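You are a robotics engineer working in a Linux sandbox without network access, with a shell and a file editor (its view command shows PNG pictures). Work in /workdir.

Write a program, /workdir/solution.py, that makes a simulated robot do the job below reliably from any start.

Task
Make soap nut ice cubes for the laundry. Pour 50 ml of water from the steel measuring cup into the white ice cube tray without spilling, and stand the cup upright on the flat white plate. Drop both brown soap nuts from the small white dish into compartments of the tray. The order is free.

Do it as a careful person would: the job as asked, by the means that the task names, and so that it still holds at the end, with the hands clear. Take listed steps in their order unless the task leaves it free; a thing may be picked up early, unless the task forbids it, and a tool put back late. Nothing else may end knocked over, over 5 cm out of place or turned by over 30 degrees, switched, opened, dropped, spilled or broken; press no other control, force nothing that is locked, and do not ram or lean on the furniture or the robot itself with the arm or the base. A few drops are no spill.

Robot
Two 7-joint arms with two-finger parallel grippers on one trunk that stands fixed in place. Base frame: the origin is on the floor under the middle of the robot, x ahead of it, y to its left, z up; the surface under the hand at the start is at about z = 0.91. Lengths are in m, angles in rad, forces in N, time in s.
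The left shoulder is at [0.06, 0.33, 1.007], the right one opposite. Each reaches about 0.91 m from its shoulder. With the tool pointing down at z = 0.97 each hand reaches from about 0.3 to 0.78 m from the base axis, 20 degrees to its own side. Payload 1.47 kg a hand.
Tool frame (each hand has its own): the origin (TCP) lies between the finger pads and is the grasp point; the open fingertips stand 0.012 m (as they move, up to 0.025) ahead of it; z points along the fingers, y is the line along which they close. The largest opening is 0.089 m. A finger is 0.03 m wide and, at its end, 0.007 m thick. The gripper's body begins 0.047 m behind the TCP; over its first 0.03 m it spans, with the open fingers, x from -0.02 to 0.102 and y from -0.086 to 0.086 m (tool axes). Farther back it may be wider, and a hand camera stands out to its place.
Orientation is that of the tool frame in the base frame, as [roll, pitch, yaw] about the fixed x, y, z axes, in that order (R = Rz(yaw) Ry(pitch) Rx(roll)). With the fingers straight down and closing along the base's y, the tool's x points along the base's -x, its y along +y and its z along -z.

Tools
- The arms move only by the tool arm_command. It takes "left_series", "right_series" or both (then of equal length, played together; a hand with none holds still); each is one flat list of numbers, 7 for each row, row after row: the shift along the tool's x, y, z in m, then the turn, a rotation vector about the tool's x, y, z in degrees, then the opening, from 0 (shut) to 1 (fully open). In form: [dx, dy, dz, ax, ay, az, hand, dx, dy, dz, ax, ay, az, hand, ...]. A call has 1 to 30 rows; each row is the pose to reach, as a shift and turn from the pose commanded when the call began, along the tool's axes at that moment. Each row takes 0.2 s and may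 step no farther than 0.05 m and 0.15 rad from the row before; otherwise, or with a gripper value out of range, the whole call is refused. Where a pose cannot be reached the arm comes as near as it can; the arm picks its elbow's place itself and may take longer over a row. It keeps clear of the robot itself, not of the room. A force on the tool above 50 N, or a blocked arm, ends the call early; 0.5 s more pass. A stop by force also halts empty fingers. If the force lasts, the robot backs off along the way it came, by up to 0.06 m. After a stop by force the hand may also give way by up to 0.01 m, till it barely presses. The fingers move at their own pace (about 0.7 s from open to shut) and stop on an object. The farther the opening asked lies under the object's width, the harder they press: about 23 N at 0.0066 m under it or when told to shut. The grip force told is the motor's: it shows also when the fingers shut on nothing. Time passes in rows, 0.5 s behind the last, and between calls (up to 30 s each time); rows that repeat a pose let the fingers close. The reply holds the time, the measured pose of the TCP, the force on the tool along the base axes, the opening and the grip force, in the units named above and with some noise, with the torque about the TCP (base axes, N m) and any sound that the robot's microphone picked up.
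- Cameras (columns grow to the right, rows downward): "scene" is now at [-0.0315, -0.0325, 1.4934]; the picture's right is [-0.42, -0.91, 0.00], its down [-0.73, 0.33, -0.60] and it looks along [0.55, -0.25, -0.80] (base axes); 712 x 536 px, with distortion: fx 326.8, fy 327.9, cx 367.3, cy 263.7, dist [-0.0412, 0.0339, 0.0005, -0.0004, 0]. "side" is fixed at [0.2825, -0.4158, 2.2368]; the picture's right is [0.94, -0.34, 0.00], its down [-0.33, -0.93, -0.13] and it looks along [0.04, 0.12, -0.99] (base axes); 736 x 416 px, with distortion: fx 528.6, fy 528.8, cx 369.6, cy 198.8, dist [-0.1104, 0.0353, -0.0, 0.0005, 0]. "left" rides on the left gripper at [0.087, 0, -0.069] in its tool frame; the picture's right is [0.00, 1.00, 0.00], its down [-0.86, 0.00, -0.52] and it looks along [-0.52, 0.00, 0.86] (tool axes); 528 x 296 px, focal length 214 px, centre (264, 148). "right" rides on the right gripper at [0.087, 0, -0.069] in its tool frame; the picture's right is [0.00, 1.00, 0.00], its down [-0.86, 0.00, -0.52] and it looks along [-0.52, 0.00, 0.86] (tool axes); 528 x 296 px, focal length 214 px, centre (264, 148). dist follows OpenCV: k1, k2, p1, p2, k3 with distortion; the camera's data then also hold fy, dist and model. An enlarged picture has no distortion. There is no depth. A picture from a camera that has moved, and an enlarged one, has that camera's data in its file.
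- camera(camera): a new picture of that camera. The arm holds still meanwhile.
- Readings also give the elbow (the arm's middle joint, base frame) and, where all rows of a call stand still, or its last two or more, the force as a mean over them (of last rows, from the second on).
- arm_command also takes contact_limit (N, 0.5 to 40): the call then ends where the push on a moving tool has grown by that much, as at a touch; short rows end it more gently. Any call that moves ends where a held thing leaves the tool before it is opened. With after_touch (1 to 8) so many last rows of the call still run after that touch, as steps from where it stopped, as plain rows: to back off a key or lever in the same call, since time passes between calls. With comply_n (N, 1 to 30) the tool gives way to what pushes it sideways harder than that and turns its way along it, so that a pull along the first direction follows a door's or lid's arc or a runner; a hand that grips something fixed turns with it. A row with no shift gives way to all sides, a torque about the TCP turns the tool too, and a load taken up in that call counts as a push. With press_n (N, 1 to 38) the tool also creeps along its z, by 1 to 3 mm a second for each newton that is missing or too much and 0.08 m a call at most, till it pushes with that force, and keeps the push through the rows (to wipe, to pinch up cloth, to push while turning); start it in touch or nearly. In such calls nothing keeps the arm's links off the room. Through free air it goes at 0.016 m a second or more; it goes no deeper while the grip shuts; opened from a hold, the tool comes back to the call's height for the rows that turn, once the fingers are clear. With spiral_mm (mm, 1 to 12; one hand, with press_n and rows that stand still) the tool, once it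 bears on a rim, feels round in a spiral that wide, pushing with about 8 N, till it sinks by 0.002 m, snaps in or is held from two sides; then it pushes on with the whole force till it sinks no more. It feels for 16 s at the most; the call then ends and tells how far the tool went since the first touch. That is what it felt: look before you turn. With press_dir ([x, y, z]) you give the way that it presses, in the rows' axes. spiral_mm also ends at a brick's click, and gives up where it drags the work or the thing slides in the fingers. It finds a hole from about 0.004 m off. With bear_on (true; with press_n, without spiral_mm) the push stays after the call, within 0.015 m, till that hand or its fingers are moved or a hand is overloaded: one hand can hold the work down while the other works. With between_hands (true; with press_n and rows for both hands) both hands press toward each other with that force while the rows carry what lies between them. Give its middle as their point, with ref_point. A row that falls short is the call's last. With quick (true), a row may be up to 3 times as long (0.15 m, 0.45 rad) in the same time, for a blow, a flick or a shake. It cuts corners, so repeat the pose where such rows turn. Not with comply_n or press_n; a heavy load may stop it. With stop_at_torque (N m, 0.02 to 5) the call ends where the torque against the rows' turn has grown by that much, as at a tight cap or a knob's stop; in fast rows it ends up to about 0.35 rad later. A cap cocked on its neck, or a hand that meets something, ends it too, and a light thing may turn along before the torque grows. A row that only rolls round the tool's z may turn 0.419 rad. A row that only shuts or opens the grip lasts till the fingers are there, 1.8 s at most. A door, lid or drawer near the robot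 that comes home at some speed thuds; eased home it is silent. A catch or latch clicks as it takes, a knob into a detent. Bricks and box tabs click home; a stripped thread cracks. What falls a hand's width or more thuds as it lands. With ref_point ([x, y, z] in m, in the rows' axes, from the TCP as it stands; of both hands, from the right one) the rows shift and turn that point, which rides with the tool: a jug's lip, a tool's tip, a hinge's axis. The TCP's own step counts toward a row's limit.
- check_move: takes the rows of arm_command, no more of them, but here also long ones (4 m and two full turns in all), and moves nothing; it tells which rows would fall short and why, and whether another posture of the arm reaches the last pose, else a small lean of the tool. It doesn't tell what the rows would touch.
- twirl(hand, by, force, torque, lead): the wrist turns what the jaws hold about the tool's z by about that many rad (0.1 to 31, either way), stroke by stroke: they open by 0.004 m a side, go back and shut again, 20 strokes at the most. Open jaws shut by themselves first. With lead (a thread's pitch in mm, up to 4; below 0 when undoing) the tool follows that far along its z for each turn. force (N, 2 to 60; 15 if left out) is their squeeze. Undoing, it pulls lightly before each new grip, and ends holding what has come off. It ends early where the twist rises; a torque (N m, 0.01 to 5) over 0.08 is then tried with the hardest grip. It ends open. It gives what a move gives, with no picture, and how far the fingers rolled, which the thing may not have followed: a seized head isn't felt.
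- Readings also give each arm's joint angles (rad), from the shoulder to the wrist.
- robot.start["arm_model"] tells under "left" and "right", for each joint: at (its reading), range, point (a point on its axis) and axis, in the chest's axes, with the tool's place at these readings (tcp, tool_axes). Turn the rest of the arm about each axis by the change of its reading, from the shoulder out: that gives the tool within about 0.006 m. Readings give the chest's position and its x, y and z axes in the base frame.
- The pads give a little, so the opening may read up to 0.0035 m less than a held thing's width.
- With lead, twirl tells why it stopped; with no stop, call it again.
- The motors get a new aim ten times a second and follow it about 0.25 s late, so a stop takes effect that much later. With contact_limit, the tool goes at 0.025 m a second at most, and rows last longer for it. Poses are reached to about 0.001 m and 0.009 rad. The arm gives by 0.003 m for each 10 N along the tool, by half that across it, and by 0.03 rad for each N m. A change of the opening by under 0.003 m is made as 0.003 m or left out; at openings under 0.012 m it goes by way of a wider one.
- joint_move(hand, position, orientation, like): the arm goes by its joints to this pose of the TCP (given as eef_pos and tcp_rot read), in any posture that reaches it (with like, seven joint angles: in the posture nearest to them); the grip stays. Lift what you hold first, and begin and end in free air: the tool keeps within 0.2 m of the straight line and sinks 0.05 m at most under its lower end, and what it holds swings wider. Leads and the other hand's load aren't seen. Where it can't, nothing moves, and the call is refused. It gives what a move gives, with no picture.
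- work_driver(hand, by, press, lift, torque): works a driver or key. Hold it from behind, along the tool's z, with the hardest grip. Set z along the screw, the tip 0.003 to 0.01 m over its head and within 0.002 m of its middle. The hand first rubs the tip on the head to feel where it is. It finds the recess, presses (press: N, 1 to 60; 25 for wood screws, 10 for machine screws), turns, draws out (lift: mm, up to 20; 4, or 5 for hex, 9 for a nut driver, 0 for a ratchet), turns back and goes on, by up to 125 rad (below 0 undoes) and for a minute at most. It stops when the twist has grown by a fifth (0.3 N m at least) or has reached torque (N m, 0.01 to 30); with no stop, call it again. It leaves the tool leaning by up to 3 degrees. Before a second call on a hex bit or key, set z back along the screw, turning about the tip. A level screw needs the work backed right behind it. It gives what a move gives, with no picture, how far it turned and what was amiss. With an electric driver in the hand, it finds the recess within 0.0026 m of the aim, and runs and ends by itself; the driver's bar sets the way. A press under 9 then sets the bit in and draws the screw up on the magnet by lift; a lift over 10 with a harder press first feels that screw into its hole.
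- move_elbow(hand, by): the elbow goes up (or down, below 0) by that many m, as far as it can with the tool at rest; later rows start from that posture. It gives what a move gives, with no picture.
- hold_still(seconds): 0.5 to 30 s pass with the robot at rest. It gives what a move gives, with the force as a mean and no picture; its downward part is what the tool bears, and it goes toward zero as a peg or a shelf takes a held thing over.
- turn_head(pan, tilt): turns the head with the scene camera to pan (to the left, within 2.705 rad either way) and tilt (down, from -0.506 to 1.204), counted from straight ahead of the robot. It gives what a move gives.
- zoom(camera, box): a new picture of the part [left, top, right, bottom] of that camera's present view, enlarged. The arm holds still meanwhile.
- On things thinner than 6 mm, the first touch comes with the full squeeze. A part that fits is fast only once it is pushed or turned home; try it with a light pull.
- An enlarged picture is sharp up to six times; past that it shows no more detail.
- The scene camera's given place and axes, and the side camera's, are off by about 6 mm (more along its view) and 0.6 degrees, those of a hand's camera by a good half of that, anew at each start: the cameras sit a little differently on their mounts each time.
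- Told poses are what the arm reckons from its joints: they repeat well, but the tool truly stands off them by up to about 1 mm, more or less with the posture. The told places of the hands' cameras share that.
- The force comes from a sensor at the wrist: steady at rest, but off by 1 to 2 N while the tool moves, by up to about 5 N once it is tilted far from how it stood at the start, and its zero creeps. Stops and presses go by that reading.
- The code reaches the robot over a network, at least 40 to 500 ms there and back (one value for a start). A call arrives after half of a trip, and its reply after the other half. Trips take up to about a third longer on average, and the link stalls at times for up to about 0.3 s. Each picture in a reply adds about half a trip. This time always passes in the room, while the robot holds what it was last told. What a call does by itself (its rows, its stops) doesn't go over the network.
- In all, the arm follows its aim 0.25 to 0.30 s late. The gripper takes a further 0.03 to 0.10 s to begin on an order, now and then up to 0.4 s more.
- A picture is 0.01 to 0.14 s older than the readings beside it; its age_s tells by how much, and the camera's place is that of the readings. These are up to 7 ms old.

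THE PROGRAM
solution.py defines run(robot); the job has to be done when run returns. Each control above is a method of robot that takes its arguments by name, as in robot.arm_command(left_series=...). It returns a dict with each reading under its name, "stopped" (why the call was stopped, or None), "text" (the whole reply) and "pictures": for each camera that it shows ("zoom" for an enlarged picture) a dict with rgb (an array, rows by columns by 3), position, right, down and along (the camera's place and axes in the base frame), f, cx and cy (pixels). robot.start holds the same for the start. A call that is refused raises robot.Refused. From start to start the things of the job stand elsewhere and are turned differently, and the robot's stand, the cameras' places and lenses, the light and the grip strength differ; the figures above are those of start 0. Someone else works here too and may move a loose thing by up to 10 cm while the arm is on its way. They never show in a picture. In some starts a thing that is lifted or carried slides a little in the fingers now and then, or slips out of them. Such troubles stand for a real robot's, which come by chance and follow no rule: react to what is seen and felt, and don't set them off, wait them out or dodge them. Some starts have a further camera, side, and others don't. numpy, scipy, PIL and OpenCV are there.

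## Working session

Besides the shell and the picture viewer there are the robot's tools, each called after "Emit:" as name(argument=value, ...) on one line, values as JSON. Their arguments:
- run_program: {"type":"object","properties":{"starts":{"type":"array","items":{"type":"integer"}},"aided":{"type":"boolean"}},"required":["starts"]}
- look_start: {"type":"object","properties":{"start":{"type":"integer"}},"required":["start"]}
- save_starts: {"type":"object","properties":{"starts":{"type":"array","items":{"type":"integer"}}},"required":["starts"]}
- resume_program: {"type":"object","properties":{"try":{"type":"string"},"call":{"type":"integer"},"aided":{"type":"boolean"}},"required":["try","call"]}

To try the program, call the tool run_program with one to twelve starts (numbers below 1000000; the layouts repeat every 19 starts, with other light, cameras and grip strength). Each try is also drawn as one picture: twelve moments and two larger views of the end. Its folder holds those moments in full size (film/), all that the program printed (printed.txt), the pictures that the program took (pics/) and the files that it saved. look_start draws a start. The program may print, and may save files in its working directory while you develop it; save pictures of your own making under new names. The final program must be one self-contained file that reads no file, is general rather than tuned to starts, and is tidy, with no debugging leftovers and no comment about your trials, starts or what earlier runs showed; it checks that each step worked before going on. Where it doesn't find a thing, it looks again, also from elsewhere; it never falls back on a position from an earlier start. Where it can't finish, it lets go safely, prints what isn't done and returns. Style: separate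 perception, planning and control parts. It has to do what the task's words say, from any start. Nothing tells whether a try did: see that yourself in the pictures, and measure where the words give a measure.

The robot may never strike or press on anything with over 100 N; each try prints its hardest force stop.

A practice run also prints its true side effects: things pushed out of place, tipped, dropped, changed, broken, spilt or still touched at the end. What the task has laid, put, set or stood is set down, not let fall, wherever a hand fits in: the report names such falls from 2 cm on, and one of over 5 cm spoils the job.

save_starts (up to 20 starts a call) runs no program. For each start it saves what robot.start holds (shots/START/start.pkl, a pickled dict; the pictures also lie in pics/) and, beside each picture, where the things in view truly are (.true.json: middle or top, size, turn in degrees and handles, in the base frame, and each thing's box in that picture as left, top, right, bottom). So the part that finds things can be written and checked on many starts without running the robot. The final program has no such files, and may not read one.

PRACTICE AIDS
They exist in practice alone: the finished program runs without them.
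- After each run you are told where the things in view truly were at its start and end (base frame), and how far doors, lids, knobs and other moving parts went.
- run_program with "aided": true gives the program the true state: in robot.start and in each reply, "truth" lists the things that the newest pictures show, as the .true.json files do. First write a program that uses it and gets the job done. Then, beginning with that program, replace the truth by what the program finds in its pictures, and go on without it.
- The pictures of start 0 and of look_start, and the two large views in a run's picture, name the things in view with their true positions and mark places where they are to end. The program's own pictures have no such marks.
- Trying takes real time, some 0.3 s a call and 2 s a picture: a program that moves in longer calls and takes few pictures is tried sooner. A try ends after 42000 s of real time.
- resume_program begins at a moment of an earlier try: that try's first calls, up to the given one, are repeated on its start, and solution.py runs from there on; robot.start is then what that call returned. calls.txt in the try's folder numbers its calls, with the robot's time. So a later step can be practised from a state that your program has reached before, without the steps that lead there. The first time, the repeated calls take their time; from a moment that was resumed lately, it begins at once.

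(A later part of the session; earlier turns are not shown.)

```bash
cd /workdir && cat src/c_plan.py
```

```text
# ------------------------------------------------------------------------------------------
# Planning
# ------------------------------------------------------------------------------------------

PLAN_MARGIN, MOVE_MARGIN = 0.007, 0.003   # clearance asked when planning ahead, and when moving
JOINT_MARGIN = 0.12
STAGING_Z = COUNTER_Z + 0.19              # joint moves are made at this height or above
CUP_LEAN, CUP_GRASP_DEPTH = np.radians(30), 0.014
NUT_OPENING, HANDLE_OPENING = 0.038, 0.036
LOW_LIFT = 0.012                          # the cup travels this high while the counter is free
CARRY_Z = TRAY_TOP + 0.012                # what is carried over the tray has its bottom here
POUR_CLEARANCE, LIP_SETBACK = 0.005, 0.018


def tool_rotation(yaw, lean=0.0):
    """Fingers down with the tool's x along yaw, then swung toward that x by lean."""
    x = heading(yaw)
    return np.column_stack([x, np.cross(-UP, x), -UP]) @ turn([0.0, lean, 0.0])


def line(start, goal, step=0.04, swing=0.13):
    """Poses along the straight way from start (left out) to goal."""
    shift, rotation = goal.p - start.p, rotation_vector(goal.R @ start.R.T)
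    count = int(max(np.linalg.norm(shift) / step, np.linalg.norm(rotation) / swing)) + 1
    return [Pose(start.p + shift * part, turn(rotation * part) @ start.R)
            for part in np.arange(1, count + 1) / count]


def lines(*poses, **pace):
    return [pose for start, goal in zip(poses, poses[1:]) for pose in line(start, goal, **pace)]


def fingertip_reach(opening):
    """How far the fingertips stand ahead of the TCP."""
    return 0.025 - 0.013 * (opening / FULL_OPENING) ** 3


def mirrored(points):
    points = np.array(points, float)
    return np.vstack([points, points * [1, -1, 1]])


def fingertip_points(opening):
    return mirrored([(x, opening / 2 + y, fingertip_reach(opening))
                     for x in (-0.015, 0.0, 0.015) for y in (0.0, 0.007)])


def finger_bodies(opening):
    """Each finger with its links, as the corners of a convex body (tool axes)."""
    half, tip = opening / 2, fingertip_reach(opening)
    finger = np.array([(x, half + y, z) for x in (-0.018, 0.018) for y, z in
                       ((-0.002, tip + 0.002), (0.011, tip + 0.002), (-0.004, -0.07), (0.028, -0.025), (0.06, -0.07))])
    return [finger, finger * [1, -1, 1]]


def hand_points(opening):
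    """Outermost points of the fingers, the gripper's body and its camera (tool axes)."""
    half = opening / 2
    links = [(x, half + y, z) for x in (-0.017, 0.017)
             for y, z in ((0.018, -0.02), (0.042, -0.047), (0.042, -0.077))]
    body = [(x, y, z) for x, y in ((-0.038, 0.05), (0.038, 0.05), (-0.06, 0.025))
            for z in (-0.09, -0.14)]
    camera = [(0.105, 0.024, -0.056), (0.118, 0.024, -0.078), (0.081, 0.024, -0.1)]
    return np.vstack([fingertip_points(opening), mirrored(links + body + camera)])


def box_distance(points, pose, half):
    beyond = np.abs(pose.inverse().apply(points)) - half
    return np.linalg.norm(np.maximum(beyond, 0), axis=1) + np.minimum(beyond.max(1), 0)


def round_distance(points, top, radius):
    """Distance to an upright cylinder that stands on the counter, given by its top's middle."""
    beyond = np.column_stack([level_distance(points, top) - radius, points[:, 2] - top[2]])
    return np.linalg.norm(np.maximum(beyond, 0), axis=1) + np.minimum(beyond.max(1), 0)


@dataclass
class Scene:
    """What is known of the room. Each thing's pose is that of the middle of its top."""
    wall: float              # y of the wall on the right
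    back: float              # from this x on, things that the job doesn't use may stand tall
    tray: Pose = None
    dish: Pose = None
    plate: Pose = None
    cup: Pose = None         # its x along the handle; None while it is in the hand

    def clearance(self, points):
        """Distance of each point from the nearest thing."""
        x, y, z = points.T
        distances = [y - self.wall, z - COUNTER_Z, self.back - x]
        if self.tray is not None:
            distances.append(box_distance(points, self.tray.shifted(-UP), [*TRAY_SIZE / 2, 1.0]))
        for thing, radius in ((self.dish, DISH_RADIUS), (self.plate, PLATE_RADIUS),
                              (self.cup, CUP_RADIUS)):
            if thing is not None:
                distances.append(round_distance(points, thing.p, radius))
        if self.plate is not None:   # flat things stand in a row with the plate
            distances.append(np.maximum(self.plate.p[0] - 0.085 - x, z - PLATE_TOP))
        if self.cup is not None:
            handle = self.cup * upright([HANDLE_REACH / 2, 0, -0.002])
            distances.append(box_distance(points, handle, [HANDLE_REACH / 2, HANDLE_WIDTH / 2, 0.003]))
        return np.min(distances, axis=0)

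    def is_bare(self, point):
        """Whether the cup can stand under this point, no nearer to the counter's edge than the tray."""
        bottom = at_height(point, COUNTER_Z + 0.01) + ring(CUP_RADIUS, 24)[0]
        return self.clearance(bottom).min() > 0.008 and point[0] > self.tray.p[0]


class Arm:
    """Kinematics and bulk of an arm, from the model that the robot gives."""
    RADII = np.array([0.08, 0.11, 0.075, 0.065, 0.065, 0.075, 0.06, 0.05])

    def __init__(self, model, chest):
        self.zero, self.limits = np.array(model["at"]), np.array(model["range"])
        self.points = chest.apply(model["point"])
        self.axes = unit(np.array(model["axis"]) @ chest.R.T)
        self.tool = chest * Pose(np.array(model["tcp"]), nearest_rotation(np.transpose(model["tool_axes"])))
        self.shoulder = self.points[0]

    def forward(self, joints):
        """The tool's pose, and a point and the axis of each joint."""
        turns = turn(self.axes * (joints - self.zero)[:, None])
        R, shift, points, axes = np.eye(3), np.zeros(3), np.empty((7, 3)), np.empty((7, 3))
        for k in range(7):
            points[k], axes[k] = R @ self.points[k] + shift, R @ self.axes[k]
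            R = R @ turns[k]
            shift = points[k] - R @ self.points[k]
        return Pose(shift, R) * self.tool, points, axes

    def solve(self, joints, goal, free=1.0):
        """The joint angles that reach goal with the least motion, as the robot picks them."""
        for _ in range(40):
            tool, points, axes = self.forward(joints)
            error = np.r_[goal.p - tool.p, rotation_vector(goal.R @ tool.R.T)]
            if np.abs(error).max() < 5e-4:
                return joints
            jacobian = np.vstack([np.cross(axes, tool.p - points).T, axes.T]) * free
            step = jacobian.T @ np.linalg.solve(jacobian @ jacobian.T + 1e-5 * np.eye(6), error)
            joints = joints + step * min(1.0, 0.5 / np.abs(step).max())
        return None

    def postures(self, goal):
        """Joint angles for goal with the elbow up, upright first and then leaning to the sides."""
        swing = bearing(goal.p - self.shoulder)
        for twist in (0.0, 0.5, -0.5):
            seed = np.array([swing - twist, -0.3, twist, 1.8, 0.0, 1.6, 0.0])
            seed[6] = bearing(self.forward(seed)[0].R.T @ goal.R[:, 0])
            joints = self.solve(seed, goal, free=np.arange(7) != 2)
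            if joints is not None:
                yield np.r_[joints[:6], wrap(joints[6])]

    def room(self, joints, scene, load):
        """The least clearance of the arm and of the points load, which ride with the tool."""
        tool, points, axes = self.forward(joints)
        elbow, wrist = points[3], points[4]
        forearm = wrist + axes[4] * ((elbow - wrist) @ axes[4])
        balls = np.array([(self.shoulder + elbow) / 2, elbow, forearm, (2 * forearm + wrist) / 3,
                          (forearm + 2 * wrist) / 3, wrist, *tool.apply([[0, 0, -0.25], [0, 0, -0.18]])])
        distances = scene.clearance(np.vstack([balls, tool.apply(load)]))
        distances[:len(balls)] -= self.RADII
        return distances.min()

    def follow(self, joints, path, scene, load, margin=PLAN_MARGIN):
        """The joint angles at the end of path, or None if the arm can't follow it freely.

        A path may begin too close to a thing or to a joint's limit, as long as it gets no closer."""
        if joints is None:
            return None
        slack = JOINT_MARGIN * margin / PLAN_MARGIN
        low = np.minimum(self.limits[:, 0] + slack, joints - 0.005)
        high = np.maximum(self.limits[:, 1] - slack, joints + 0.005)
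        margin = min(margin, self.room(joints, scene, load) - 0.001)
        for pose in path:
            before, joints = joints, self.solve(joints, pose)
            if (joints is None or np.abs(joints - before).max() > 0.4
                    or (joints < low).any() or (joints > high).any()
                    or self.room(joints, scene, load) < margin):
                return None
        return joints

    def swings_freely(self, start, goal, scene, load):
        """Whether a joint move between these postures keeps well clear of everything."""
        inside = (goal > self.limits[:, 0] + JOINT_MARGIN) & (goal < self.limits[:, 1] - JOINT_MARGIN)
        rooms = [self.room(joints, scene, load) for joints in np.linspace(start, goal, 16)]
        return inside.all() and min(rooms) > min(0.015, rooms[0] - 0.002) and rooms[-1] > 0.015


@dataclass(frozen=True)
class Route:
    """A way for the empty hand: rows, then perhaps a joint move to posture and more rows."""
    opening: float
    rows: list
    end: np.ndarray
    staging: Pose = None
    posture: np.ndarray = None
    last_rows: list = ()


def routes(arm, scene, joints, goal, opening):
    """Ways for the empty hand to goal, the plainest first."""
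    def staged(pose):
        x, y, z = pose.p
        return Pose(np.array([min(x, scene.back - 0.2), max(y, scene.wall + 0.25), max(z, STAGING_Z)]), pose.R)

    def raised(pose, z):
        return Pose(at_height(pose.p, z), pose.R)

    load, here = hand_points(opening), arm.forward(joints)[0]
    top = max(here.p[2], goal.p[2])
    for via in ([], [raised(here, top + 0.04), raised(goal, top + 0.04)]):
        rows = lines(here, *via, goal)
        end = arm.follow(joints, rows, scene, load)
        if end is not None and abs(end[2]) < 0.7:
            yield Route(opening, rows, end)
            break
    for spin in (0.0, -0.5 * np.sign(joints[6])):   # a spin may keep the last joint off its limit
        rows = line(here, Pose(staged(here).p, here.R @ turn([0.0, 0.0, spin])))
        start = arm.follow(joints, rows, scene, load, MOVE_MARGIN)
        if start is not None:
            break
    else:
        return
    last_rows = line(staged(goal), goal)
    for posture in arm.postures(staged(goal)):
        end = arm.follow(posture, last_rows, scene, load)
        if end is not None and arm.swings_freely(start, posture, scene, load):
            yield Route(opening, rows, end, staged(goal), posture, last_rows)


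def viewpoint(target, distance, yaw, lean):
    """The tool's pose that puts target into the middle of the picture."""
    R = tool_rotation(yaw, lean)
    return Pose(target - R @ (CAMERA_AT + distance * CAMERA_ALONG), R)


def viewpoints_above(target, distance):
    return [viewpoint(target, distance, yaw, np.radians(31)) for yaw in (0.0, 0.6, -0.6, 1.3, -1.3)]


def viewpoints_into_cup(rim, yaw_now, used):
    """Slanted views of the cup's far wall, from other sides than those already used if possible."""
    def cost(yaw):
        return abs(wrap(yaw - yaw_now)) + sum(4.0 * max(1 - abs(wrap(yaw - other)) / 0.65, 0) for other in used)

    return [viewpoint(rim, 0.18, yaw, np.radians(lean))
            for yaw in sorted(np.radians(np.arange(-180, 180, 20)), key=cost) for lean in (-6, -15)]


def nut_grasps(scene, nut, others):
    """Upright grasps of a nut at the level of its underside, those with most room first."""
    bowls = [(scene.dish, DISH_RADIUS, 0.056), (scene.plate, PLATE_RADIUS, 0.075)]
    grasps = []
    for yaw in np.radians(np.arange(-90, 91, 15)):
        z = nut[2] - NUT_RADIUS + fingertip_reach(0.0) + 0.001
        grasp = Pose(at_height(nut, z), tool_rotation(yaw))
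        tips = grasp.apply(fingertip_points(NUT_OPENING))
        rooms = [level_distance(tips, other).min() - NUT_RADIUS for other in others] + [0.01]
        for bowl, radius, floor_radius in bowls:
            distance = level_distance(tips, bowl.p)
            inside = level_distance(nut, bowl.p) < radius
            rooms.append(floor_radius - distance.max() if inside else distance.min() - radius)
        if nut[2] < TRAY_TOP:
            rooms.append(box_distance(tips, scene.tray, [*TRAY_SIZE / 2, 1.0]).min())
        grasps.append((min(rooms) - 0.001 * abs(yaw), grasp))
    return [grasp for _, grasp in sorted(grasps, key=lambda pair: -pair[0])]


def cell_for_nut(tray, filled, near):
    """An empty cell that is neither at the tray's end nor in its middle, where the water goes."""
    cells = tray.apply(CELLS[np.isclose(np.abs(CELLS[:, 0]), 2 * CELL_PITCH[0])])
    empty = [cell for cell in cells if all(level_distance(cell, other) > 0.02 for other in filled)]
    return min(empty, key=lambda cell: level_distance(cell, near))


def over_cell(tray, cell, bottom, yaw_now):
    """The tool's pose with the fingertips at height bottom over a cell, closing along its short side."""
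    yaw = min((tray.yaw + np.pi / 2, tray.yaw - np.pi / 2),
              key=lambda yaw: abs(wrap(yaw)) + 0.1 * abs(wrap(yaw - yaw_now)))
    return Pose(at_height(cell, bottom + fingertip_reach(0.0)), tool_rotation(yaw))


def cup_points(handle, bottom=CUP_HEIGHT):
    """Outermost points of a cup whose handle points this way, in a frame at the middle of its rim."""
    tip = upright(np.zeros(3), handle).apply(mirrored([(HANDLE_REACH, HANDLE_WIDTH / 2, 0.0)]))
    return np.vstack([ring(CUP_RADIUS, 24)[0], ring(CUP_RADIUS - 0.002, 24)[0] - bottom * UP, tip])


@dataclass(frozen=True)
class Hold:
    """How the cup sits in the hand. The cup's frame has its x toward the lip that pours."""
    cup: Pose        # in the tool's frame
    handle: float    # direction of the handle in the cup's frame

    def tool(self, cups):
        return [cup * self.cup.inverse() for cup in cups]

    @property
    def load(self):
        return np.vstack([hand_points(2 * CUP_RADIUS), self.cup.apply(cup_points(self.handle))])


def glide(start, point, spin=0.0):
    """Upright poses from start to point, turning by spin, with a gentle start and stop."""
    count = int(max(np.linalg.norm(point - start.p) / 0.018, abs(spin) / 0.08)) + 3
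    times = np.arange(1, count + 1) / count
    return [upright(start.p + (point - start.p) * part, start.yaw + spin * part)
            for part in times ** 2 * (3 - 2 * times)]


def water_kept(tilt):
    """The ml that stay in the cup at this tilt."""
    x = np.linspace(-CUP_INNER_RADIUS, CUP_INNER_RADIUS, 401)
    depth = np.maximum(CUP_DEPTH - (CUP_INNER_RADIUS - x) * np.tan(tilt), 0)
    return 1e6 * (2 * np.sqrt(np.maximum(CUP_INNER_RADIUS ** 2 - x ** 2, 0)) * depth).sum() * (x[1] - x[0])


def tilt_keeping(water):
    tilts = np.radians(np.arange(88.0, 0.0, -0.5))
    return float(np.interp(water, [water_kept(tilt) for tilt in tilts], tilts))


@dataclass(frozen=True)
class Pour:
    """The tilt at which the water reaches the lip, and that at which enough of it has run out."""
    onset: float
    end: float

    def strokes(self, cup, hold):
        """The cup's poses: slowly to short of the onset; briskly over, a wait, and back; upright.

        A brisk stream splashes less than a trickle, and the lip stays as low as it can."""
        def tipped(tilt):
            R = cup.R @ turn([0.0, tilt, 0.0])
            pose = Pose(cup.apply([CUP_RADIUS, 0, 0]) - R[:, 0] * CUP_RADIUS, R)
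            lowest = hold.tool([pose])[0].apply(hold.load)[:, 2].min()
            return pose.shifted((TRAY_TOP + POUR_CLEARANCE - lowest) * UP)

        def ramp(start, stop, pace):
            return list(np.linspace(start, stop, int(abs(stop - start) / pace) + 2)[1:])

        ready = max(self.onset - 0.24, 0.05)
        tilts = (ramp(0.0, ready, 0.065) + [ready] * 2,
                 ramp(ready, self.end, 0.135) + [self.end] * 8 + ramp(self.end, ready, 0.135),
                 ramp(ready, 0.0, 0.1))
        to_ready, over, to_upright = ([tipped(tilt) for tilt in stroke] for stroke in tilts)
        return [to_ready, over, to_upright + [cup]]


def pouring_place(tray, yaw):
    """The upright cup with its lip a little short of the tray's middle."""
    return upright(at_height(tray.p - heading(yaw) * (CUP_RADIUS + LIP_SETBACK), CARRY_Z + CUP_HEIGHT), yaw)


def carries_to_tray(scene, cup):
    """Ways for the lifted cup to the tray: low as far as the counter is free, then up and over."""
    options = []
    for side in np.radians(np.arange(0, 360, 45)):
        yaw = scene.tray.yaw + side
        for spin in wrap(yaw - cup.yaw) + np.array([-2, 0, 2]) * np.pi:
            if abs(spin) < 4.0:
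                options.append((abs(spin) + 1.5 * np.cos(side) ** 2, yaw, spin))
    for _, yaw, spin in sorted(options):
        goal, gate = pouring_place(scene.tray, yaw), cup.p
        for point in np.linspace(cup.p, at_height(goal.p, cup.p[2]), 40):
            if scene.clearance(point + ring(CUP_RADIUS + 0.012, 24)[0] - CUP_HEIGHT * UP).min() < PLAN_MARGIN:
                break
            gate = point
        low = glide(cup, gate, spin)
        up = glide(low[-1], at_height(gate, goal.p[2]))
        yield low, up + glide(up[-1], goal.p)


def plan_to_plate(arm, scene, joints, cup, hold, margin=PLAN_MARGIN):
    """The cup's poses to above the plate's middle, from where it can be set down, or None."""
    up = glide(cup, at_height(cup.p, CARRY_Z + CUP_HEIGHT))
    above = at_height(scene.plate.p, CARRY_Z + CUP_HEIGHT)
    for spin in sorted(np.arange(-7, 8) * 0.4, key=abs):
        cups = up + glide(up[-1], above, spin)
        down = glide(cups[-1], at_height(above, PLATE_TOP + 0.01 + CUP_HEIGHT))
        if arm.follow(joints, hold.tool(cups + down), scene, hold.load, margin) is not None:
            return cups
    return None


def plan_to_tray(arm, scene, joints, cup, hold, pour, margin=PLAN_MARGIN):
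    """The two legs of a way to the tray at whose end the arm can pour and go on to the plate."""
    for low, high in carries_to_tray(scene, cup):
        there = arm.follow(joints, hold.tool(low + high), scene, hold.load, margin)
        if there is None:
            continue
        poured = arm.follow(there, hold.tool(sum(pour.strokes(high[-1], hold), [])),
                            replace(scene, tray=None, dish=None), hold.load, margin)
        if poured is not None and plan_to_plate(arm, scene, poured, high[-1], hold, margin):
            return low, high
    return None


def cup_grasp(rim, yaw):
    """The tool's pose across the cup's rim, leaning back from the lip at yaw."""
    return Pose(rim - CUP_GRASP_DEPTH * UP, tool_rotation(yaw, CUP_LEAN))


def cup_hovers(arm, scene, joints, pour):
    """Routes to above the cup from which it can be taken, poured (if pour) and stood on the plate.

    The handle lies under the gripper, between the fingers. Gives each route with the lip's yaw."""
    lifted_scene = replace(scene, cup=None)
    for offset in np.radians([0, 18, -18, 36, -36]):
        cup = upright(scene.cup.p, scene.cup.yaw + np.pi + offset)
        grasp = cup_grasp(cup.p, cup.yaw)
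        hold, hover = Hold(grasp.inverse() * cup, np.pi - offset), grasp.shifted(0.07 * UP)
        if replace(lifted_scene, plate=None).clearance(grasp.apply(hand_points(FULL_OPENING))).min() < PLAN_MARGIN / 2:
            continue
        lifted = cup.shifted(LOW_LIFT * UP)
        for route in routes(arm, scene, joints, hover, FULL_OPENING):
            held = arm.follow(route.end, lines(hover, grasp, grasp.shifted(LOW_LIFT * UP)),
                              Scene(scene.wall, scene.back), hand_points(FULL_OPENING))
            if held is not None and (plan_to_tray(arm, lifted_scene, held, lifted, hold, pour) if pour
                                     else plan_to_plate(arm, lifted_scene, held, lifted, hold)):
                yield route, cup.yaw


def sliding_grasps(cup):
    """Grasps by which to slide the cup: across the handle, else across the rim from the other side.

    Gives the tool's pose, its opening before the grasp and the width that it then holds."""
    for lean, along, flip in product((0.0, 0.45), (0.09, 0.07, 0.105), (0.0, np.pi)):
        R = tool_rotation(cup.yaw + flip, lean)
        point = cup.apply([along, 0.0, 0.0]) - R[:, 2] * (fingertip_reach(HANDLE_WIDTH) - 0.011)
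        yield Pose(point, R), HANDLE_OPENING, HANDLE_WIDTH
    for offset in np.radians([0, 25, -25, 50, -50]):
        yield (Pose(cup.p - 0.01 * UP, tool_rotation(cup.yaw + offset, np.radians(48))),
               FULL_OPENING, 2 * CUP_RADIUS - 0.002)


def cup_slides(arm, scene, joints):
    """Ways to slide the cup off the wall and with its handle toward free room.

    Gives the route to above the grasp, the grasp as sliding_grasps gives it, and the cup's poses."""
    cup, others = scene.cup, replace(scene, cup=None, plate=None)
    wanted = max(scene.wall + 0.11 - cup.p[1], 0.0)

    def cost(move):
        shift, spin = move
        return (3 * max(abs(wrap(cup.yaw + spin - 0.75 * np.pi)) - np.pi / 4, 0) + abs(spin) / 2
                + 30 * abs(shift - wanted))

    moves = [(shift, spin) for shift in (wanted, wanted / 2, wanted + 0.04)
             for spin in np.radians(np.arange(-135, 136, 15))
             if (shift > 0.015 or abs(spin) > 0.5)
             and (not shift or level_distance(cup.p + [0, shift, 0], scene.plate.p) > PLATE_RADIUS + CUP_RADIUS)]
    approaches = []
    for grasp in sliding_grasps(cup):
        tool, opening, _ = grasp
        hover = tool.shifted(0.06 * UP)
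        for route in routes(arm, scene, joints, hover, opening):
            approaches.append((route, grasp, arm.follow(route.end, line(hover, tool), others, hand_points(opening))))
    for shift, spin in sorted(moves, key=cost):
        cups = glide(cup, cup.p + [0, shift, 0], spin)
        for route, grasp, held in approaches:
            hold = Hold(grasp[0].inverse() * cup, 0.0)
            load = np.vstack([hand_points(grasp[1]), hold.cup.apply(cup_points(0.0, CUP_HEIGHT - 0.015))])
            if arm.follow(held, hold.tool(cups), others, load) is not None:
                yield route, grasp, cups
```

```bash
cd /workdir && cat src/d_ctrl.py
```

```text
# ------------------------------------------------------------------------------------------
# Control
# ------------------------------------------------------------------------------------------

SPLASH = 0.04             # the part of a pour that stays on the cup's lip and the tray's top
WATER_SLACK = 6.0         # a smaller lack isn't made up for
SURVEY = [((0.46, -0.25, 1.24), 0, 28), ((0.40, -0.33, 1.15), -75, 45),   # TCP, yaw, lean (degrees)
          ((0.42, -0.22, 1.09), -20, 5), ((0.38, -0.28, 1.13), 70, 15)]
SURVEY_SHIFTS = [(0.0, 0.0, 0.0), (-0.05, 0.07, 0.02), (0.03, -0.03, 0.05)]


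class Slipped(Failure):
    """The held thing has left the fingers."""


class Hand:
    """One arm's commands and its latest readings."""

    def __init__(self, robot, side):
        self.robot, self.side = robot, side
        self.read(robot.start)
        self.opening = min(self.width, FULL_OPENING)

    def read(self, reply):
        self.pose = Pose(np.array(reply[f"{self.side}_eef_pos"]),
                         Rotation.from_euler("xyz", reply[f"{self.side}_tcp_rot"]).as_matrix())
        self.joints = np.array(reply[f"{self.side}_joint angles"])
        self.width = reply[f"{self.side}_width"]
        return reply["stopped"] if "stopped" in reply else None

    def send(self, poses, **options):
        """Run rows through these poses; returns why they were stopped, or None."""
        while poses:
            poses = line(self.pose, poses[0], 0.048, 0.145) + list(poses[1:])   # the arm may lag a little
            rows, back = [], self.pose.inverse()
            for pose in poses[:30]:
                step = back * pose
                rows += [*step.p, *np.degrees(rotation_vector(step.R)), self.opening / FULL_OPENING]
            stopped = self.read(self.robot.arm_command(
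                **{f"{self.side}_series": [float(number) for number in rows]}, **options))
            if stopped and "left the tool" in stopped:
                raise Slipped(stopped)
            if stopped:
                return stopped
            poses = poses[30:]
        return None

    def move(self, poses):
        """Go through these poses and come to rest at the last."""
        stopped = self.send([*poses, poses[-1]])
        if stopped:
            raise Failure(stopped)
        if np.linalg.norm(self.pose.p - poses[-1].p) > 0.006 or self.pose.angle_to(poses[-1]) > 0.05:
            raise Failure("the arm fell short of its aim")

    def go(self, pose, step=0.04):
        self.move(line(self.pose, pose, step))

    def rise(self, height):
        self.go(self.pose.shifted(height * UP), step=0.015)

    def feel(self, pose):
        """Go slowly toward pose; returns how far short of it a touch stopped the hand."""
        self.send(line(self.pose, pose, step=0.005), contact_limit=3.0)
        return float(np.linalg.norm(self.pose.p - pose.p))

    def grip(self, opening):
        self.opening = opening
        self.send([self.pose] * 2)

    def wait(self, seconds):
        self.read(self.robot.hold_still(seconds=seconds))

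    def travel(self, route):
        self.opening = route.opening
        self.move(route.rows)
        if route.staging is not None:
            stopped = self.read(self.robot.joint_move(
                hand=self.side, position=route.staging.p.tolist(), like=route.posture.tolist(),
                orientation=Rotation.from_matrix(route.staging.R).as_euler("xyz").tolist()))
            if stopped:
                raise Failure(stopped)
            self.move(route.last_rows)


class Job:
    """The steps of the job. The right hand does them all; the left one makes room."""

    def __init__(self, robot):
        self.robot = robot
        start = robot.start
        self.chest = Pose(np.array(start["chest position"]), nearest_rotation(np.transpose(start["chest axes"])))
        self.hand, self.arm = Hand(robot, "right"), Arm(start["arm_model"]["right"], self.chest)
        self.start_pose = self.hand.pose
        # Until they have been seen, the wall and the things at the back are taken to be close.
        self.scene = Scene(wall=self.arm.shoulder[1] - 0.22, back=0.66)
        self.mount = upright(np.zeros(3))
        self.first_views = []
        self.hold = None            # set while the cup is in the hand
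        self.refuge = None          # the last free place at which the cup in the hand could stand
        self.filled = []            # cells with a nut
        self.poured = 0.0
        self.unchecked = None       # the last pour and the ml before it, till the level is seen again

    # Looking and getting about

    def look(self):
        reply = self.robot.camera(camera="right")
        blockers = [self.hand.pose.apply(body) for body in finger_bodies(self.hand.width)]
        if self.hold:
            blockers.append(self.held_cup.apply(cup_points(0.0)[:-2] * [1.1, 1.1, 1.0]))
        return View(reply["pictures"]["right"], self.mount, blockers)

    def zoom_on_cup(self, rim):
        """An enlarged picture of the part of the view in which a cup with this rim would be."""
        lens = View(self.robot.start["pictures"]["right"], self.mount)
        lens.camera = self.hand.pose * self.start_pose.inverse() * lens.camera
        pixels = lens.project(rim + ring(CUP_RADIUS + 0.008, 24)[0])
        size = np.array(lens.free.shape[::-1])
        box = [*np.clip(pixels.min(0), 0, size - 40), *np.clip(pixels.max(0), 40, size)]
        reply = self.robot.zoom(camera="right", box=[int(edge) for edge in box])
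        return View(reply["pictures"]["zoom"], self.mount)

    def take_first(self, options):
        """Travel the route of the first option (route, ...) that the robot accepts; returns the option."""
        for option in options:
            try:
                self.hand.travel(option[0])
                return option
            except self.robot.Refused:
                if len(option[0].rows) > 1:   # the hand has moved, so the other routes are stale
                    raise Failure("a joint move was refused") from None
        return None

    def reach(self, goals, opening=FULL_OPENING):
        """Bring the empty hand to the first of goals that it can get to."""
        options = ((route, goal) for goal in goals
                   for route in routes(self.arm, self.scene, self.hand.joints, goal, opening))
        taken = self.take_first(options)
        if taken is None:
            raise Failure("the hand can't get to where it is needed")
        return taken[1]

    def park_left_arm(self):
        left = Hand(self.robot, "left")
        shoulder = Arm(self.robot.start["arm_model"]["left"], self.chest).shoulder
        swing = 0.35 - bearing(left.pose.p - shoulder)
        left.go(Pose(at_height(shoulder + 0.3 * heading(0.35), COUNTER_Z + 0.31), turn(UP * swing) @ left.pose.R))

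    def survey_views(self, shift=(0.0, 0.0, 0.0)):
        views = []
        for place, yaw, lean in SURVEY:
            self.reach([Pose(np.add(place, shift), tool_rotation(np.radians(yaw), np.radians(lean)))])
            views.append(self.look())
        return views

    def survey(self):
        """Learn the camera's mount and where the wall and the things are."""
        self.park_left_arm()
        views = []
        for shift in SURVEY_SHIFTS:
            latest = self.survey_views(shift)
            views += latest
            self.first_views = self.first_views or latest
            self.mount, agreeing = calibrate(views)
            found = [find_wall(latest), *(find_white(outline, latest) for outline in (TRAY, DISH, PLATE)),
                     find_cup(latest, WORK_AREA)]
            if agreeing >= 40 and all(thing is not None for thing in found):
                wall, tray, dish, plate, rim = found
                self.scene = Scene(wall, plate.p[0] + PLATE_RADIUS + 0.015, tray, dish, plate,
                                   upright(rim, find_handle(latest, rim)[0]))
                return
        raise Failure("the things of the job weren't all found")

    def update(self, outline, view):
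        """Take over the place that a view shows for the tray, dish or plate; tells whether it does."""
        pose = find_white(outline, [view], getattr(self.scene, outline.name))
        if pose is not None:
            setattr(self.scene, outline.name, pose)
        return pose is not None

    def look_down_on(self, outline):
        """A view from straight above the tray, dish or plate, wherever it may have been moved."""
        for shift in SURVEY_SHIFTS:
            for _ in range(2):
                last = getattr(self.scene, outline.name)
                self.reach(viewpoints_above(last.p + [-0.03, 0, 0], 0.25))
                view = self.look()
                if not self.update(outline, view):
                    break
                if level_distance(last.p, getattr(self.scene, outline.name).p) < 0.015:
                    return view
            setattr(self.scene, outline.name, find_white(outline, self.survey_views(shift)) or last)
        raise Failure(f"the {outline.name} can't be found")

    # The nuts

    def count_nuts(self):
        """Note which cells hold a nut; returns the nuts that lie on top of the tray."""
        self.filled, loose = nuts_at_tray(self.look_down_on(TRAY), self.scene.tray)
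        return loose

    def nuts_in_dish(self, view):
        return nuts_in_round(view, self.scene.dish, DISH_RADIUS, DISH_FLOOR)

    def stray_nuts(self):
        """Look for a nut that is neither in the dish nor in the tray."""
        on_plate = nuts_in_round(self.look_down_on(PLATE), self.scene.plate, PLATE_RADIUS, PLATE_FLOOR)
        if on_plate and level_distance(self.scene.cup.p, self.scene.plate.p) > PLATE_RADIUS:
            return on_plate

        def bare(points):
            above = points.reshape(-1, 3) + [0, 0, 0.012]
            return self.scene.clearance(above).reshape(points.shape[:2]) > -0.002

        spot = new_spot(self.first_views, self.survey_views(), bare)
        return [] if spot is None else [spot]

    def pick_nut(self, nuts):
        """Take the nut nearest to the tray; tells whether it is in the fingers."""
        hand = self.hand
        nut, *others = sorted(nuts, key=lambda nut: level_distance(nut, self.scene.tray.p))
        hovers = [grasp.shifted(0.06 * UP) for grasp in nut_grasps(self.scene, nut, others)]
        grasp = self.reach(hovers, NUT_OPENING).shifted(-0.06 * UP)
        if level_distance(nut, self.scene.dish.p) < DISH_RADIUS:
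            view = self.look()
            seen = self.nuts_in_dish(view) if self.update(DISH, view) else []
            near = [other for other in seen if level_distance(other, nut) < 0.006]
            if not near:
                return False
            grasp = grasp.shifted(at_height(near[0] - nut, 0.0))
        hand.go(grasp.shifted(0.03 * UP))
        short = hand.feel(grasp)
        if short > 0.001:
            hand.rise(0.0015)
        if short < 0.008:
            hand.grip(0.0)
        held = short < 0.008 and NUT_RADIUS < hand.width < 3 * NUT_RADIUS
        if not held:
            hand.grip(NUT_OPENING)
            hand.rise(0.05)
        return held

    def drop_nut(self):
        """Carry the nut in the fingers to an empty cell and let it go just above it."""
        hand, scene = self.hand, self.scene
        hand.rise(max(CARRY_Z + fingertip_reach(0.0) - hand.pose.p[2], 0.005))
        for _ in range(5):
            cell = cell_for_nut(scene.tray, self.filled, hand.pose.p)
            goal = over_cell(scene.tray, cell, CARRY_Z, hand.pose.yaw)
            self.carry_nut(goal)
            if not self.update(TRAY, self.look()):
                self.carry_nut(goal.shifted(0.1 * UP))
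                self.update(TRAY, self.look())
            elif level_distance(cell_for_nut(scene.tray, self.filled, cell), cell) < 0.01:
                break
        else:
            raise Failure("the tray can't be found")
        if hand.width < NUT_RADIUS:
            raise Slipped("the nut has left the fingers")
        goal = over_cell(scene.tray, cell_for_nut(scene.tray, self.filled, cell), TRAY_TOP + 0.003, hand.pose.yaw)
        hand.go(Pose(at_height(goal.p, hand.pose.p[2]), goal.R))
        hand.feel(goal)
        hand.grip(hand.width + 0.014)
        hand.rise(0.04)

    def carry_nut(self, goal):
        here = self.hand.pose
        for lift in (0.0, 0.05):   # over the cup if that is in the way
            via = [here.shifted(lift * UP), goal.shifted(lift * UP)] if lift else []
            rows = lines(here, *via, goal, step=0.025)
            if self.arm.follow(self.hand.joints, rows, self.scene, hand_points(2 * NUT_RADIUS), MOVE_MARGIN) is not None:
                return self.hand.move(rows)
        raise Failure("there is no free way to the tray")

    def move_nuts(self):
        for _ in range(4 * NUT_COUNT):
            loose = self.count_nuts()
            if len(self.filled) >= NUT_COUNT:
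                return
            nuts = loose or self.nuts_in_dish(self.look_down_on(DISH)) or self.stray_nuts()
            try:
                if nuts and self.pick_nut(nuts):
                    self.drop_nut()
            except Slipped:
                self.hand.rise(0.04)
        self.count_nuts()
        if len(self.filled) < NUT_COUNT:
            raise Failure(f"only {len(self.filled)} of {NUT_COUNT} soap nuts are in the tray")

    # The cup

    @property
    def held_cup(self):
        """The pose of the cup in the hand, while the hand holds it upright."""
        cup = self.hand.pose * self.hold.cup
        return upright(cup.p, cup.yaw)

    def close_view_of_cup(self, view):
        """An enlarged picture of the standing cup and its rim, where it was or else nearby."""
        last = self.scene.cup.p
        close = self.zoom_on_cup(last)
        rim = measure_rim(close, last)
        rough = find_cup([view], around(last, 0.12)) if rim is None else None
        if rough is not None:
            close = self.zoom_on_cup(rough)
            rim = measure_rim(close, rough)
        return close, rim

    def inspect_cup(self):
        """Find the standing cup and its handle, from two sides or more; returns the ml in it."""
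        views, rims, levels, used, misses = [], [], [], [], 0
        for _ in range(12):
            last = self.scene.cup
            used.append(self.reach(viewpoints_into_cup(last.p, self.hand.pose.yaw, used)).yaw)
            view = self.look()
            close, rim = self.close_view_of_cup(view)
            if rim is None:
                misses += 1
                if misses % 2 == 0:
                    rough = find_cup(self.survey_views(SURVEY_SHIFTS[misses // 2 % 3]), WORK_AREA)
                    self.scene.cup = last if rough is None else upright(rough, last.yaw)
                continue
            if level_distance(rim, last.p) > 0.006:
                views, rims, levels = [], [], []
            views.append(view)
            rims.append(rim)
            yaw, lead = find_handle(views, rim)
            self.scene.cup = upright(np.mean(rims, axis=0), yaw)
            level = water_in(close, rim) if level_distance(rim, last.p) < 0.03 else None
            like = [other for other in levels if level is not None and abs(other - level) < 3.0]
            if like and lead > (0.08 if abs(wrap(yaw - last.yaw)) < 0.1 else 0.2):
                return float(np.mean(like + [level]))
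            levels += [] if level is None else [level]
        raise Failure("the cup can't be found standing upright, or its water can't be seen")

    def cup_unmoved(self):
        """From close to the cup: whether it still stands where it was inspected."""
        view, last = self.look(), self.scene.cup
        if view.sees(last.apply(CUP.points)[None]).mean() < 0.5:
            return True   # out of sight from here, but the hand feels its way
        return search(CUP, [view], around(last.p, 0.005), last.p[2] - CUP.top)[1] > 0.35

    def slide_cup(self):
        """Slide the cup over the counter to where the hand has room to take it."""
        hand = self.hand
        taken = self.take_first(cup_slides(self.arm, self.scene, hand.joints))
        if taken is None:
            raise Failure("there is no room to take the cup")
        _, (grasp, opening, width), cups = taken
        if not self.cup_unmoved():
            return
        if hand.feel(grasp) < 0.004:
            hand.grip(width - 0.005)
            if abs(hand.width - width) < 0.004:
                hand.move(Hold(hand.pose.inverse() * self.scene.cup, 0.0).tool(cups))
                self.scene.cup = cups[-1]
            hand.grip(opening)
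        hand.rise(0.06)

    def take_cup(self, yaw):
        """From above the cup: grasp it across its rim and lift it a little; tells whether that worked."""
        hand = self.hand
        if not self.cup_unmoved():
            return False
        standing = self.scene.cup
        cup, grasp = upright(standing.p, yaw), cup_grasp(standing.p, yaw)
        hand.go(grasp.shifted(0.045 * UP))
        if hand.feel(grasp) < 0.003:
            hand.grip(0.0)
            if abs(hand.width - 2 * CUP_RADIUS) < 0.006:
                sits = hand.pose.inverse() * cup
                self.hold, self.scene.cup = Hold(Pose(sits.p * [1, 0, 1], sits.R), standing.yaw - yaw), None
                self.refuge = cup
                self.carry(glide(self.held_cup, self.held_cup.p + LOW_LIFT * UP))
                return True
            hand.grip(FULL_OPENING)
        hand.rise(0.06)
        return False

    def check_hold(self):
        """Allow for any slide of the cup; tells whether it is seen to be well in the fingers."""
        if abs(self.hand.width - 2 * CUP_RADIUS) > 0.012:
            raise Slipped("the cup has left the fingers")
        slide = slide_in_fingers(self.zoom_on_cup(self.held_cup.p), self.held_cup)
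        if slide is not None and np.linalg.norm(slide) > 0.003:
            self.hold = replace(self.hold, cup=self.hold.cup * upright(slide))
        return slide is not None and self.hold.cup.p[2] < -0.003

    def carry(self, cups):
        self.hand.move(self.hold.tool(cups))

    def set_cup_down(self, floor):
        """Lower the cup till it stands on what is under it, at about this height, and let go."""
        cup = self.held_cup
        self.hand.feel(self.hold.tool([upright(at_height(cup.p, floor + CUP_HEIGHT - 0.008), cup.yaw)])[0])
        self.release_cup(max(self.held_cup.p[2] - CUP_HEIGHT, floor))

    def release_cup(self, floor):
        cup = self.held_cup
        self.scene.cup = upright(at_height(cup.p, floor + CUP_HEIGHT), cup.yaw + self.hold.handle)
        self.hold = None
        self.hand.grip(FULL_OPENING)
        self.hand.rise(0.06)

    def bring_cup_to_tray(self, pour):
        """Bring the lifted cup to the pouring place; if it slides too far, set it down instead."""
        scene = self.scene
        for _ in range(4):
            legs = self.check_hold() and plan_to_tray(self.arm, scene, self.hand.joints, self.held_cup,
                                                      self.hold, pour, MOVE_MARGIN)
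            if not legs:
                break
            low, high = legs
            if level_distance(low[-1].p, self.held_cup.p) > 0.005 or low[-1].angle_to(self.held_cup) > 0.02:
                self.carry(low)
                if scene.is_bare(low[-1].p):
                    self.refuge = upright(at_height(low[-1].p, CUP.top), low[-1].yaw)
                if not self.check_hold():
                    break
            self.carry(high)
            self.find_under_cup(TRAY)
            if not self.check_hold():
                break
            place = pouring_place(scene.tray, self.held_cup.yaw)
            if level_distance(place.p, self.held_cup.p) < 0.015:
                self.carry(glide(self.held_cup, place.p))
                return True
        self.return_cup()
        return False

    def return_cup(self):
        """Set the cup down at the last free place that it came by."""
        cup, refuge = self.held_cup, self.refuge
        if level_distance(cup.p, refuge.p) > 0.01:
            up = glide(cup, at_height(cup.p, CARRY_Z + CUP_HEIGHT))
            self.carry(up + glide(up[-1], at_height(refuge.p, up[-1].p[2]), wrap(refuge.yaw - cup.yaw)))
        self.set_cup_down(refuge.p[2] - CUP_HEIGHT)

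    def find_under_cup(self, outline):
        """Update the place of the tray or the plate with the cup in hand, from higher up if need be."""
        cup = self.held_cup
        for rise in (0.0, 0.08, 0.18):
            if rise:
                self.carry(glide(self.held_cup, cup.p + rise * UP))
            if self.update(outline, self.look()):
                if rise:
                    self.carry(glide(self.held_cup, cup.p))
                return
        raise Failure(f"the {outline.name} can't be found")

    def tip_cup(self, pour):
        for stroke in pour.strokes(self.held_cup, self.hold):
            self.carry(stroke)

    def stand_cup_on_plate(self):
        for _ in range(4):
            self.check_hold()
            cups = plan_to_plate(self.arm, self.scene, self.hand.joints, self.held_cup, self.hold, MOVE_MARGIN)
            if cups is None:
                raise Failure("there is no free way to the plate")
            self.carry(cups)
            self.find_under_cup(PLATE)
            self.check_hold()
            if level_distance(self.scene.plate.p, self.held_cup.p) < 0.012:
                return self.set_cup_down(PLATE_FLOOR)
        raise Failure("the plate doesn't stay in its place")

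    def cup_on_plate(self):
        cup = self.scene.cup
        if level_distance(cup.p, self.scene.plate.p) > PLATE_RADIUS:
            return False
        self.look_down_on(PLATE)
        return level_distance(cup.p, self.scene.plate.p) < 0.025

    def next_pour(self, water):
        """Count what the last pour has taken from the cup; returns the pour for the rest, or None."""
        extra = 0.0
        if self.unchecked:
            pour, before = self.unchecked
            self.poured += (before - water) * (1 - SPLASH)
            self.unchecked = None
            # A cup that kept too much has hung back in the fingers, and may do so again.
            extra = float(np.clip((pour.end - tilt_keeping(water)) / 2, 0.0, 0.04))
        lack = WATER_WANTED - self.poured
        if lack < WATER_SLACK or water < 3.0:
            return None
        return Pour(tilt_keeping(water), tilt_keeping(water - lack) + extra)

    def pour_water(self):
        """Pour and stand the cup on the plate, till the level in it shows that enough has run out."""
        for _ in range(12):
            water = self.inspect_cup()
            pour = self.next_pour(water)
            if pour is None and self.cup_on_plate():
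                return
            taken = self.take_first(cup_hovers(self.arm, self.scene, self.hand.joints, pour))
            try:
                if taken is None:
                    self.slide_cup()
                elif self.take_cup(taken[1]) and (pour is None or self.bring_cup_to_tray(pour)):
                    if pour:
                        self.unchecked = pour, water
                        self.tip_cup(pour)
                    self.stand_cup_on_plate()
                    self.hand.wait(2.0)
            except Slipped:
                self.let_go()
        raise Failure("the cup couldn't be poured and stood on the plate")

    # Ending

    def put_cup_away(self):
        """Right the cup in the hand and stand it on the plate, else where it came by, else on the spot."""
        for way in (self.stand_cup_on_plate, self.return_cup, lambda: self.set_cup_down(COUNTER_Z)):
            if self.hold is None or self.hand.width < CUP_RADIUS:
                break
            try:
                cup = self.held_cup
                if cup.angle_to(self.hand.pose * self.hold.cup) > 0.05:
                    righted = upright(at_height(cup.p, CARRY_Z + CUP_HEIGHT + 0.01), cup.yaw)
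                    self.hand.move(line(self.hand.pose, self.hold.tool([righted])[0], 0.01, 0.1))
                way()
            except (Failure, self.robot.Refused):
                continue
        if self.hold:
            self.release_cup(COUNTER_Z)

    def let_go(self):
        """Set down whatever is in the hand, and take the hand up out of the way."""
        hand = self.hand
        if self.hold:
            return self.put_cup_away()
        if hand.opening == 0.0 and hand.width > NUT_RADIUS:
            hand.feel(Pose(at_height(hand.pose.p, COUNTER_Z + fingertip_reach(0.0)), hand.pose.R))
        hand.grip(max(NUT_OPENING, hand.opening if hand.opening < 0.05 else FULL_OPENING))
        hand.rise(0.05)

    def clear_hand(self):
        place, yaw, lean = SURVEY[0]
        self.reach([Pose(np.array(place), tool_rotation(np.radians(yaw), np.radians(lean)))])


def run(robot):
    job = Job(robot)

    def attempt(step):
        """Returns what went wrong in a step, after letting go, or None."""
        try:
            step()
            return None
        except (Failure, robot.Refused) as trouble:
            try:
                job.let_go()
            except (Failure, robot.Refused):
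                pass
            return str(trouble)

    trouble = attempt(job.survey) and attempt(job.survey)
    if trouble:
        print(f"Nothing is done: {trouble}.")
        return
    attempt(job.move_nuts)
    water_trouble = attempt(job.pour_water) and attempt(job.pour_water)
    nut_trouble = attempt(job.move_nuts)   # also checks that the nuts are still in their cells
    attempt(job.clear_hand)
    print(f"Soap nuts in the tray: {len(job.filled)}. Water poured: about {job.poured:.0f} ml.")
    if nut_trouble:
        print(f"Not done: dropping both soap nuts into the tray ({nut_trouble}).")
    if water_trouble:
        print(f"Not done: pouring {WATER_WANTED:.0f} ml and standing the cup on the plate ({water_trouble}).")
    elif abs(job.poured - WATER_WANTED) > 2 * WATER_SLACK:
        print(f"Not done: the water in the tray is not {WATER_WANTED:.0f} ml.")
```

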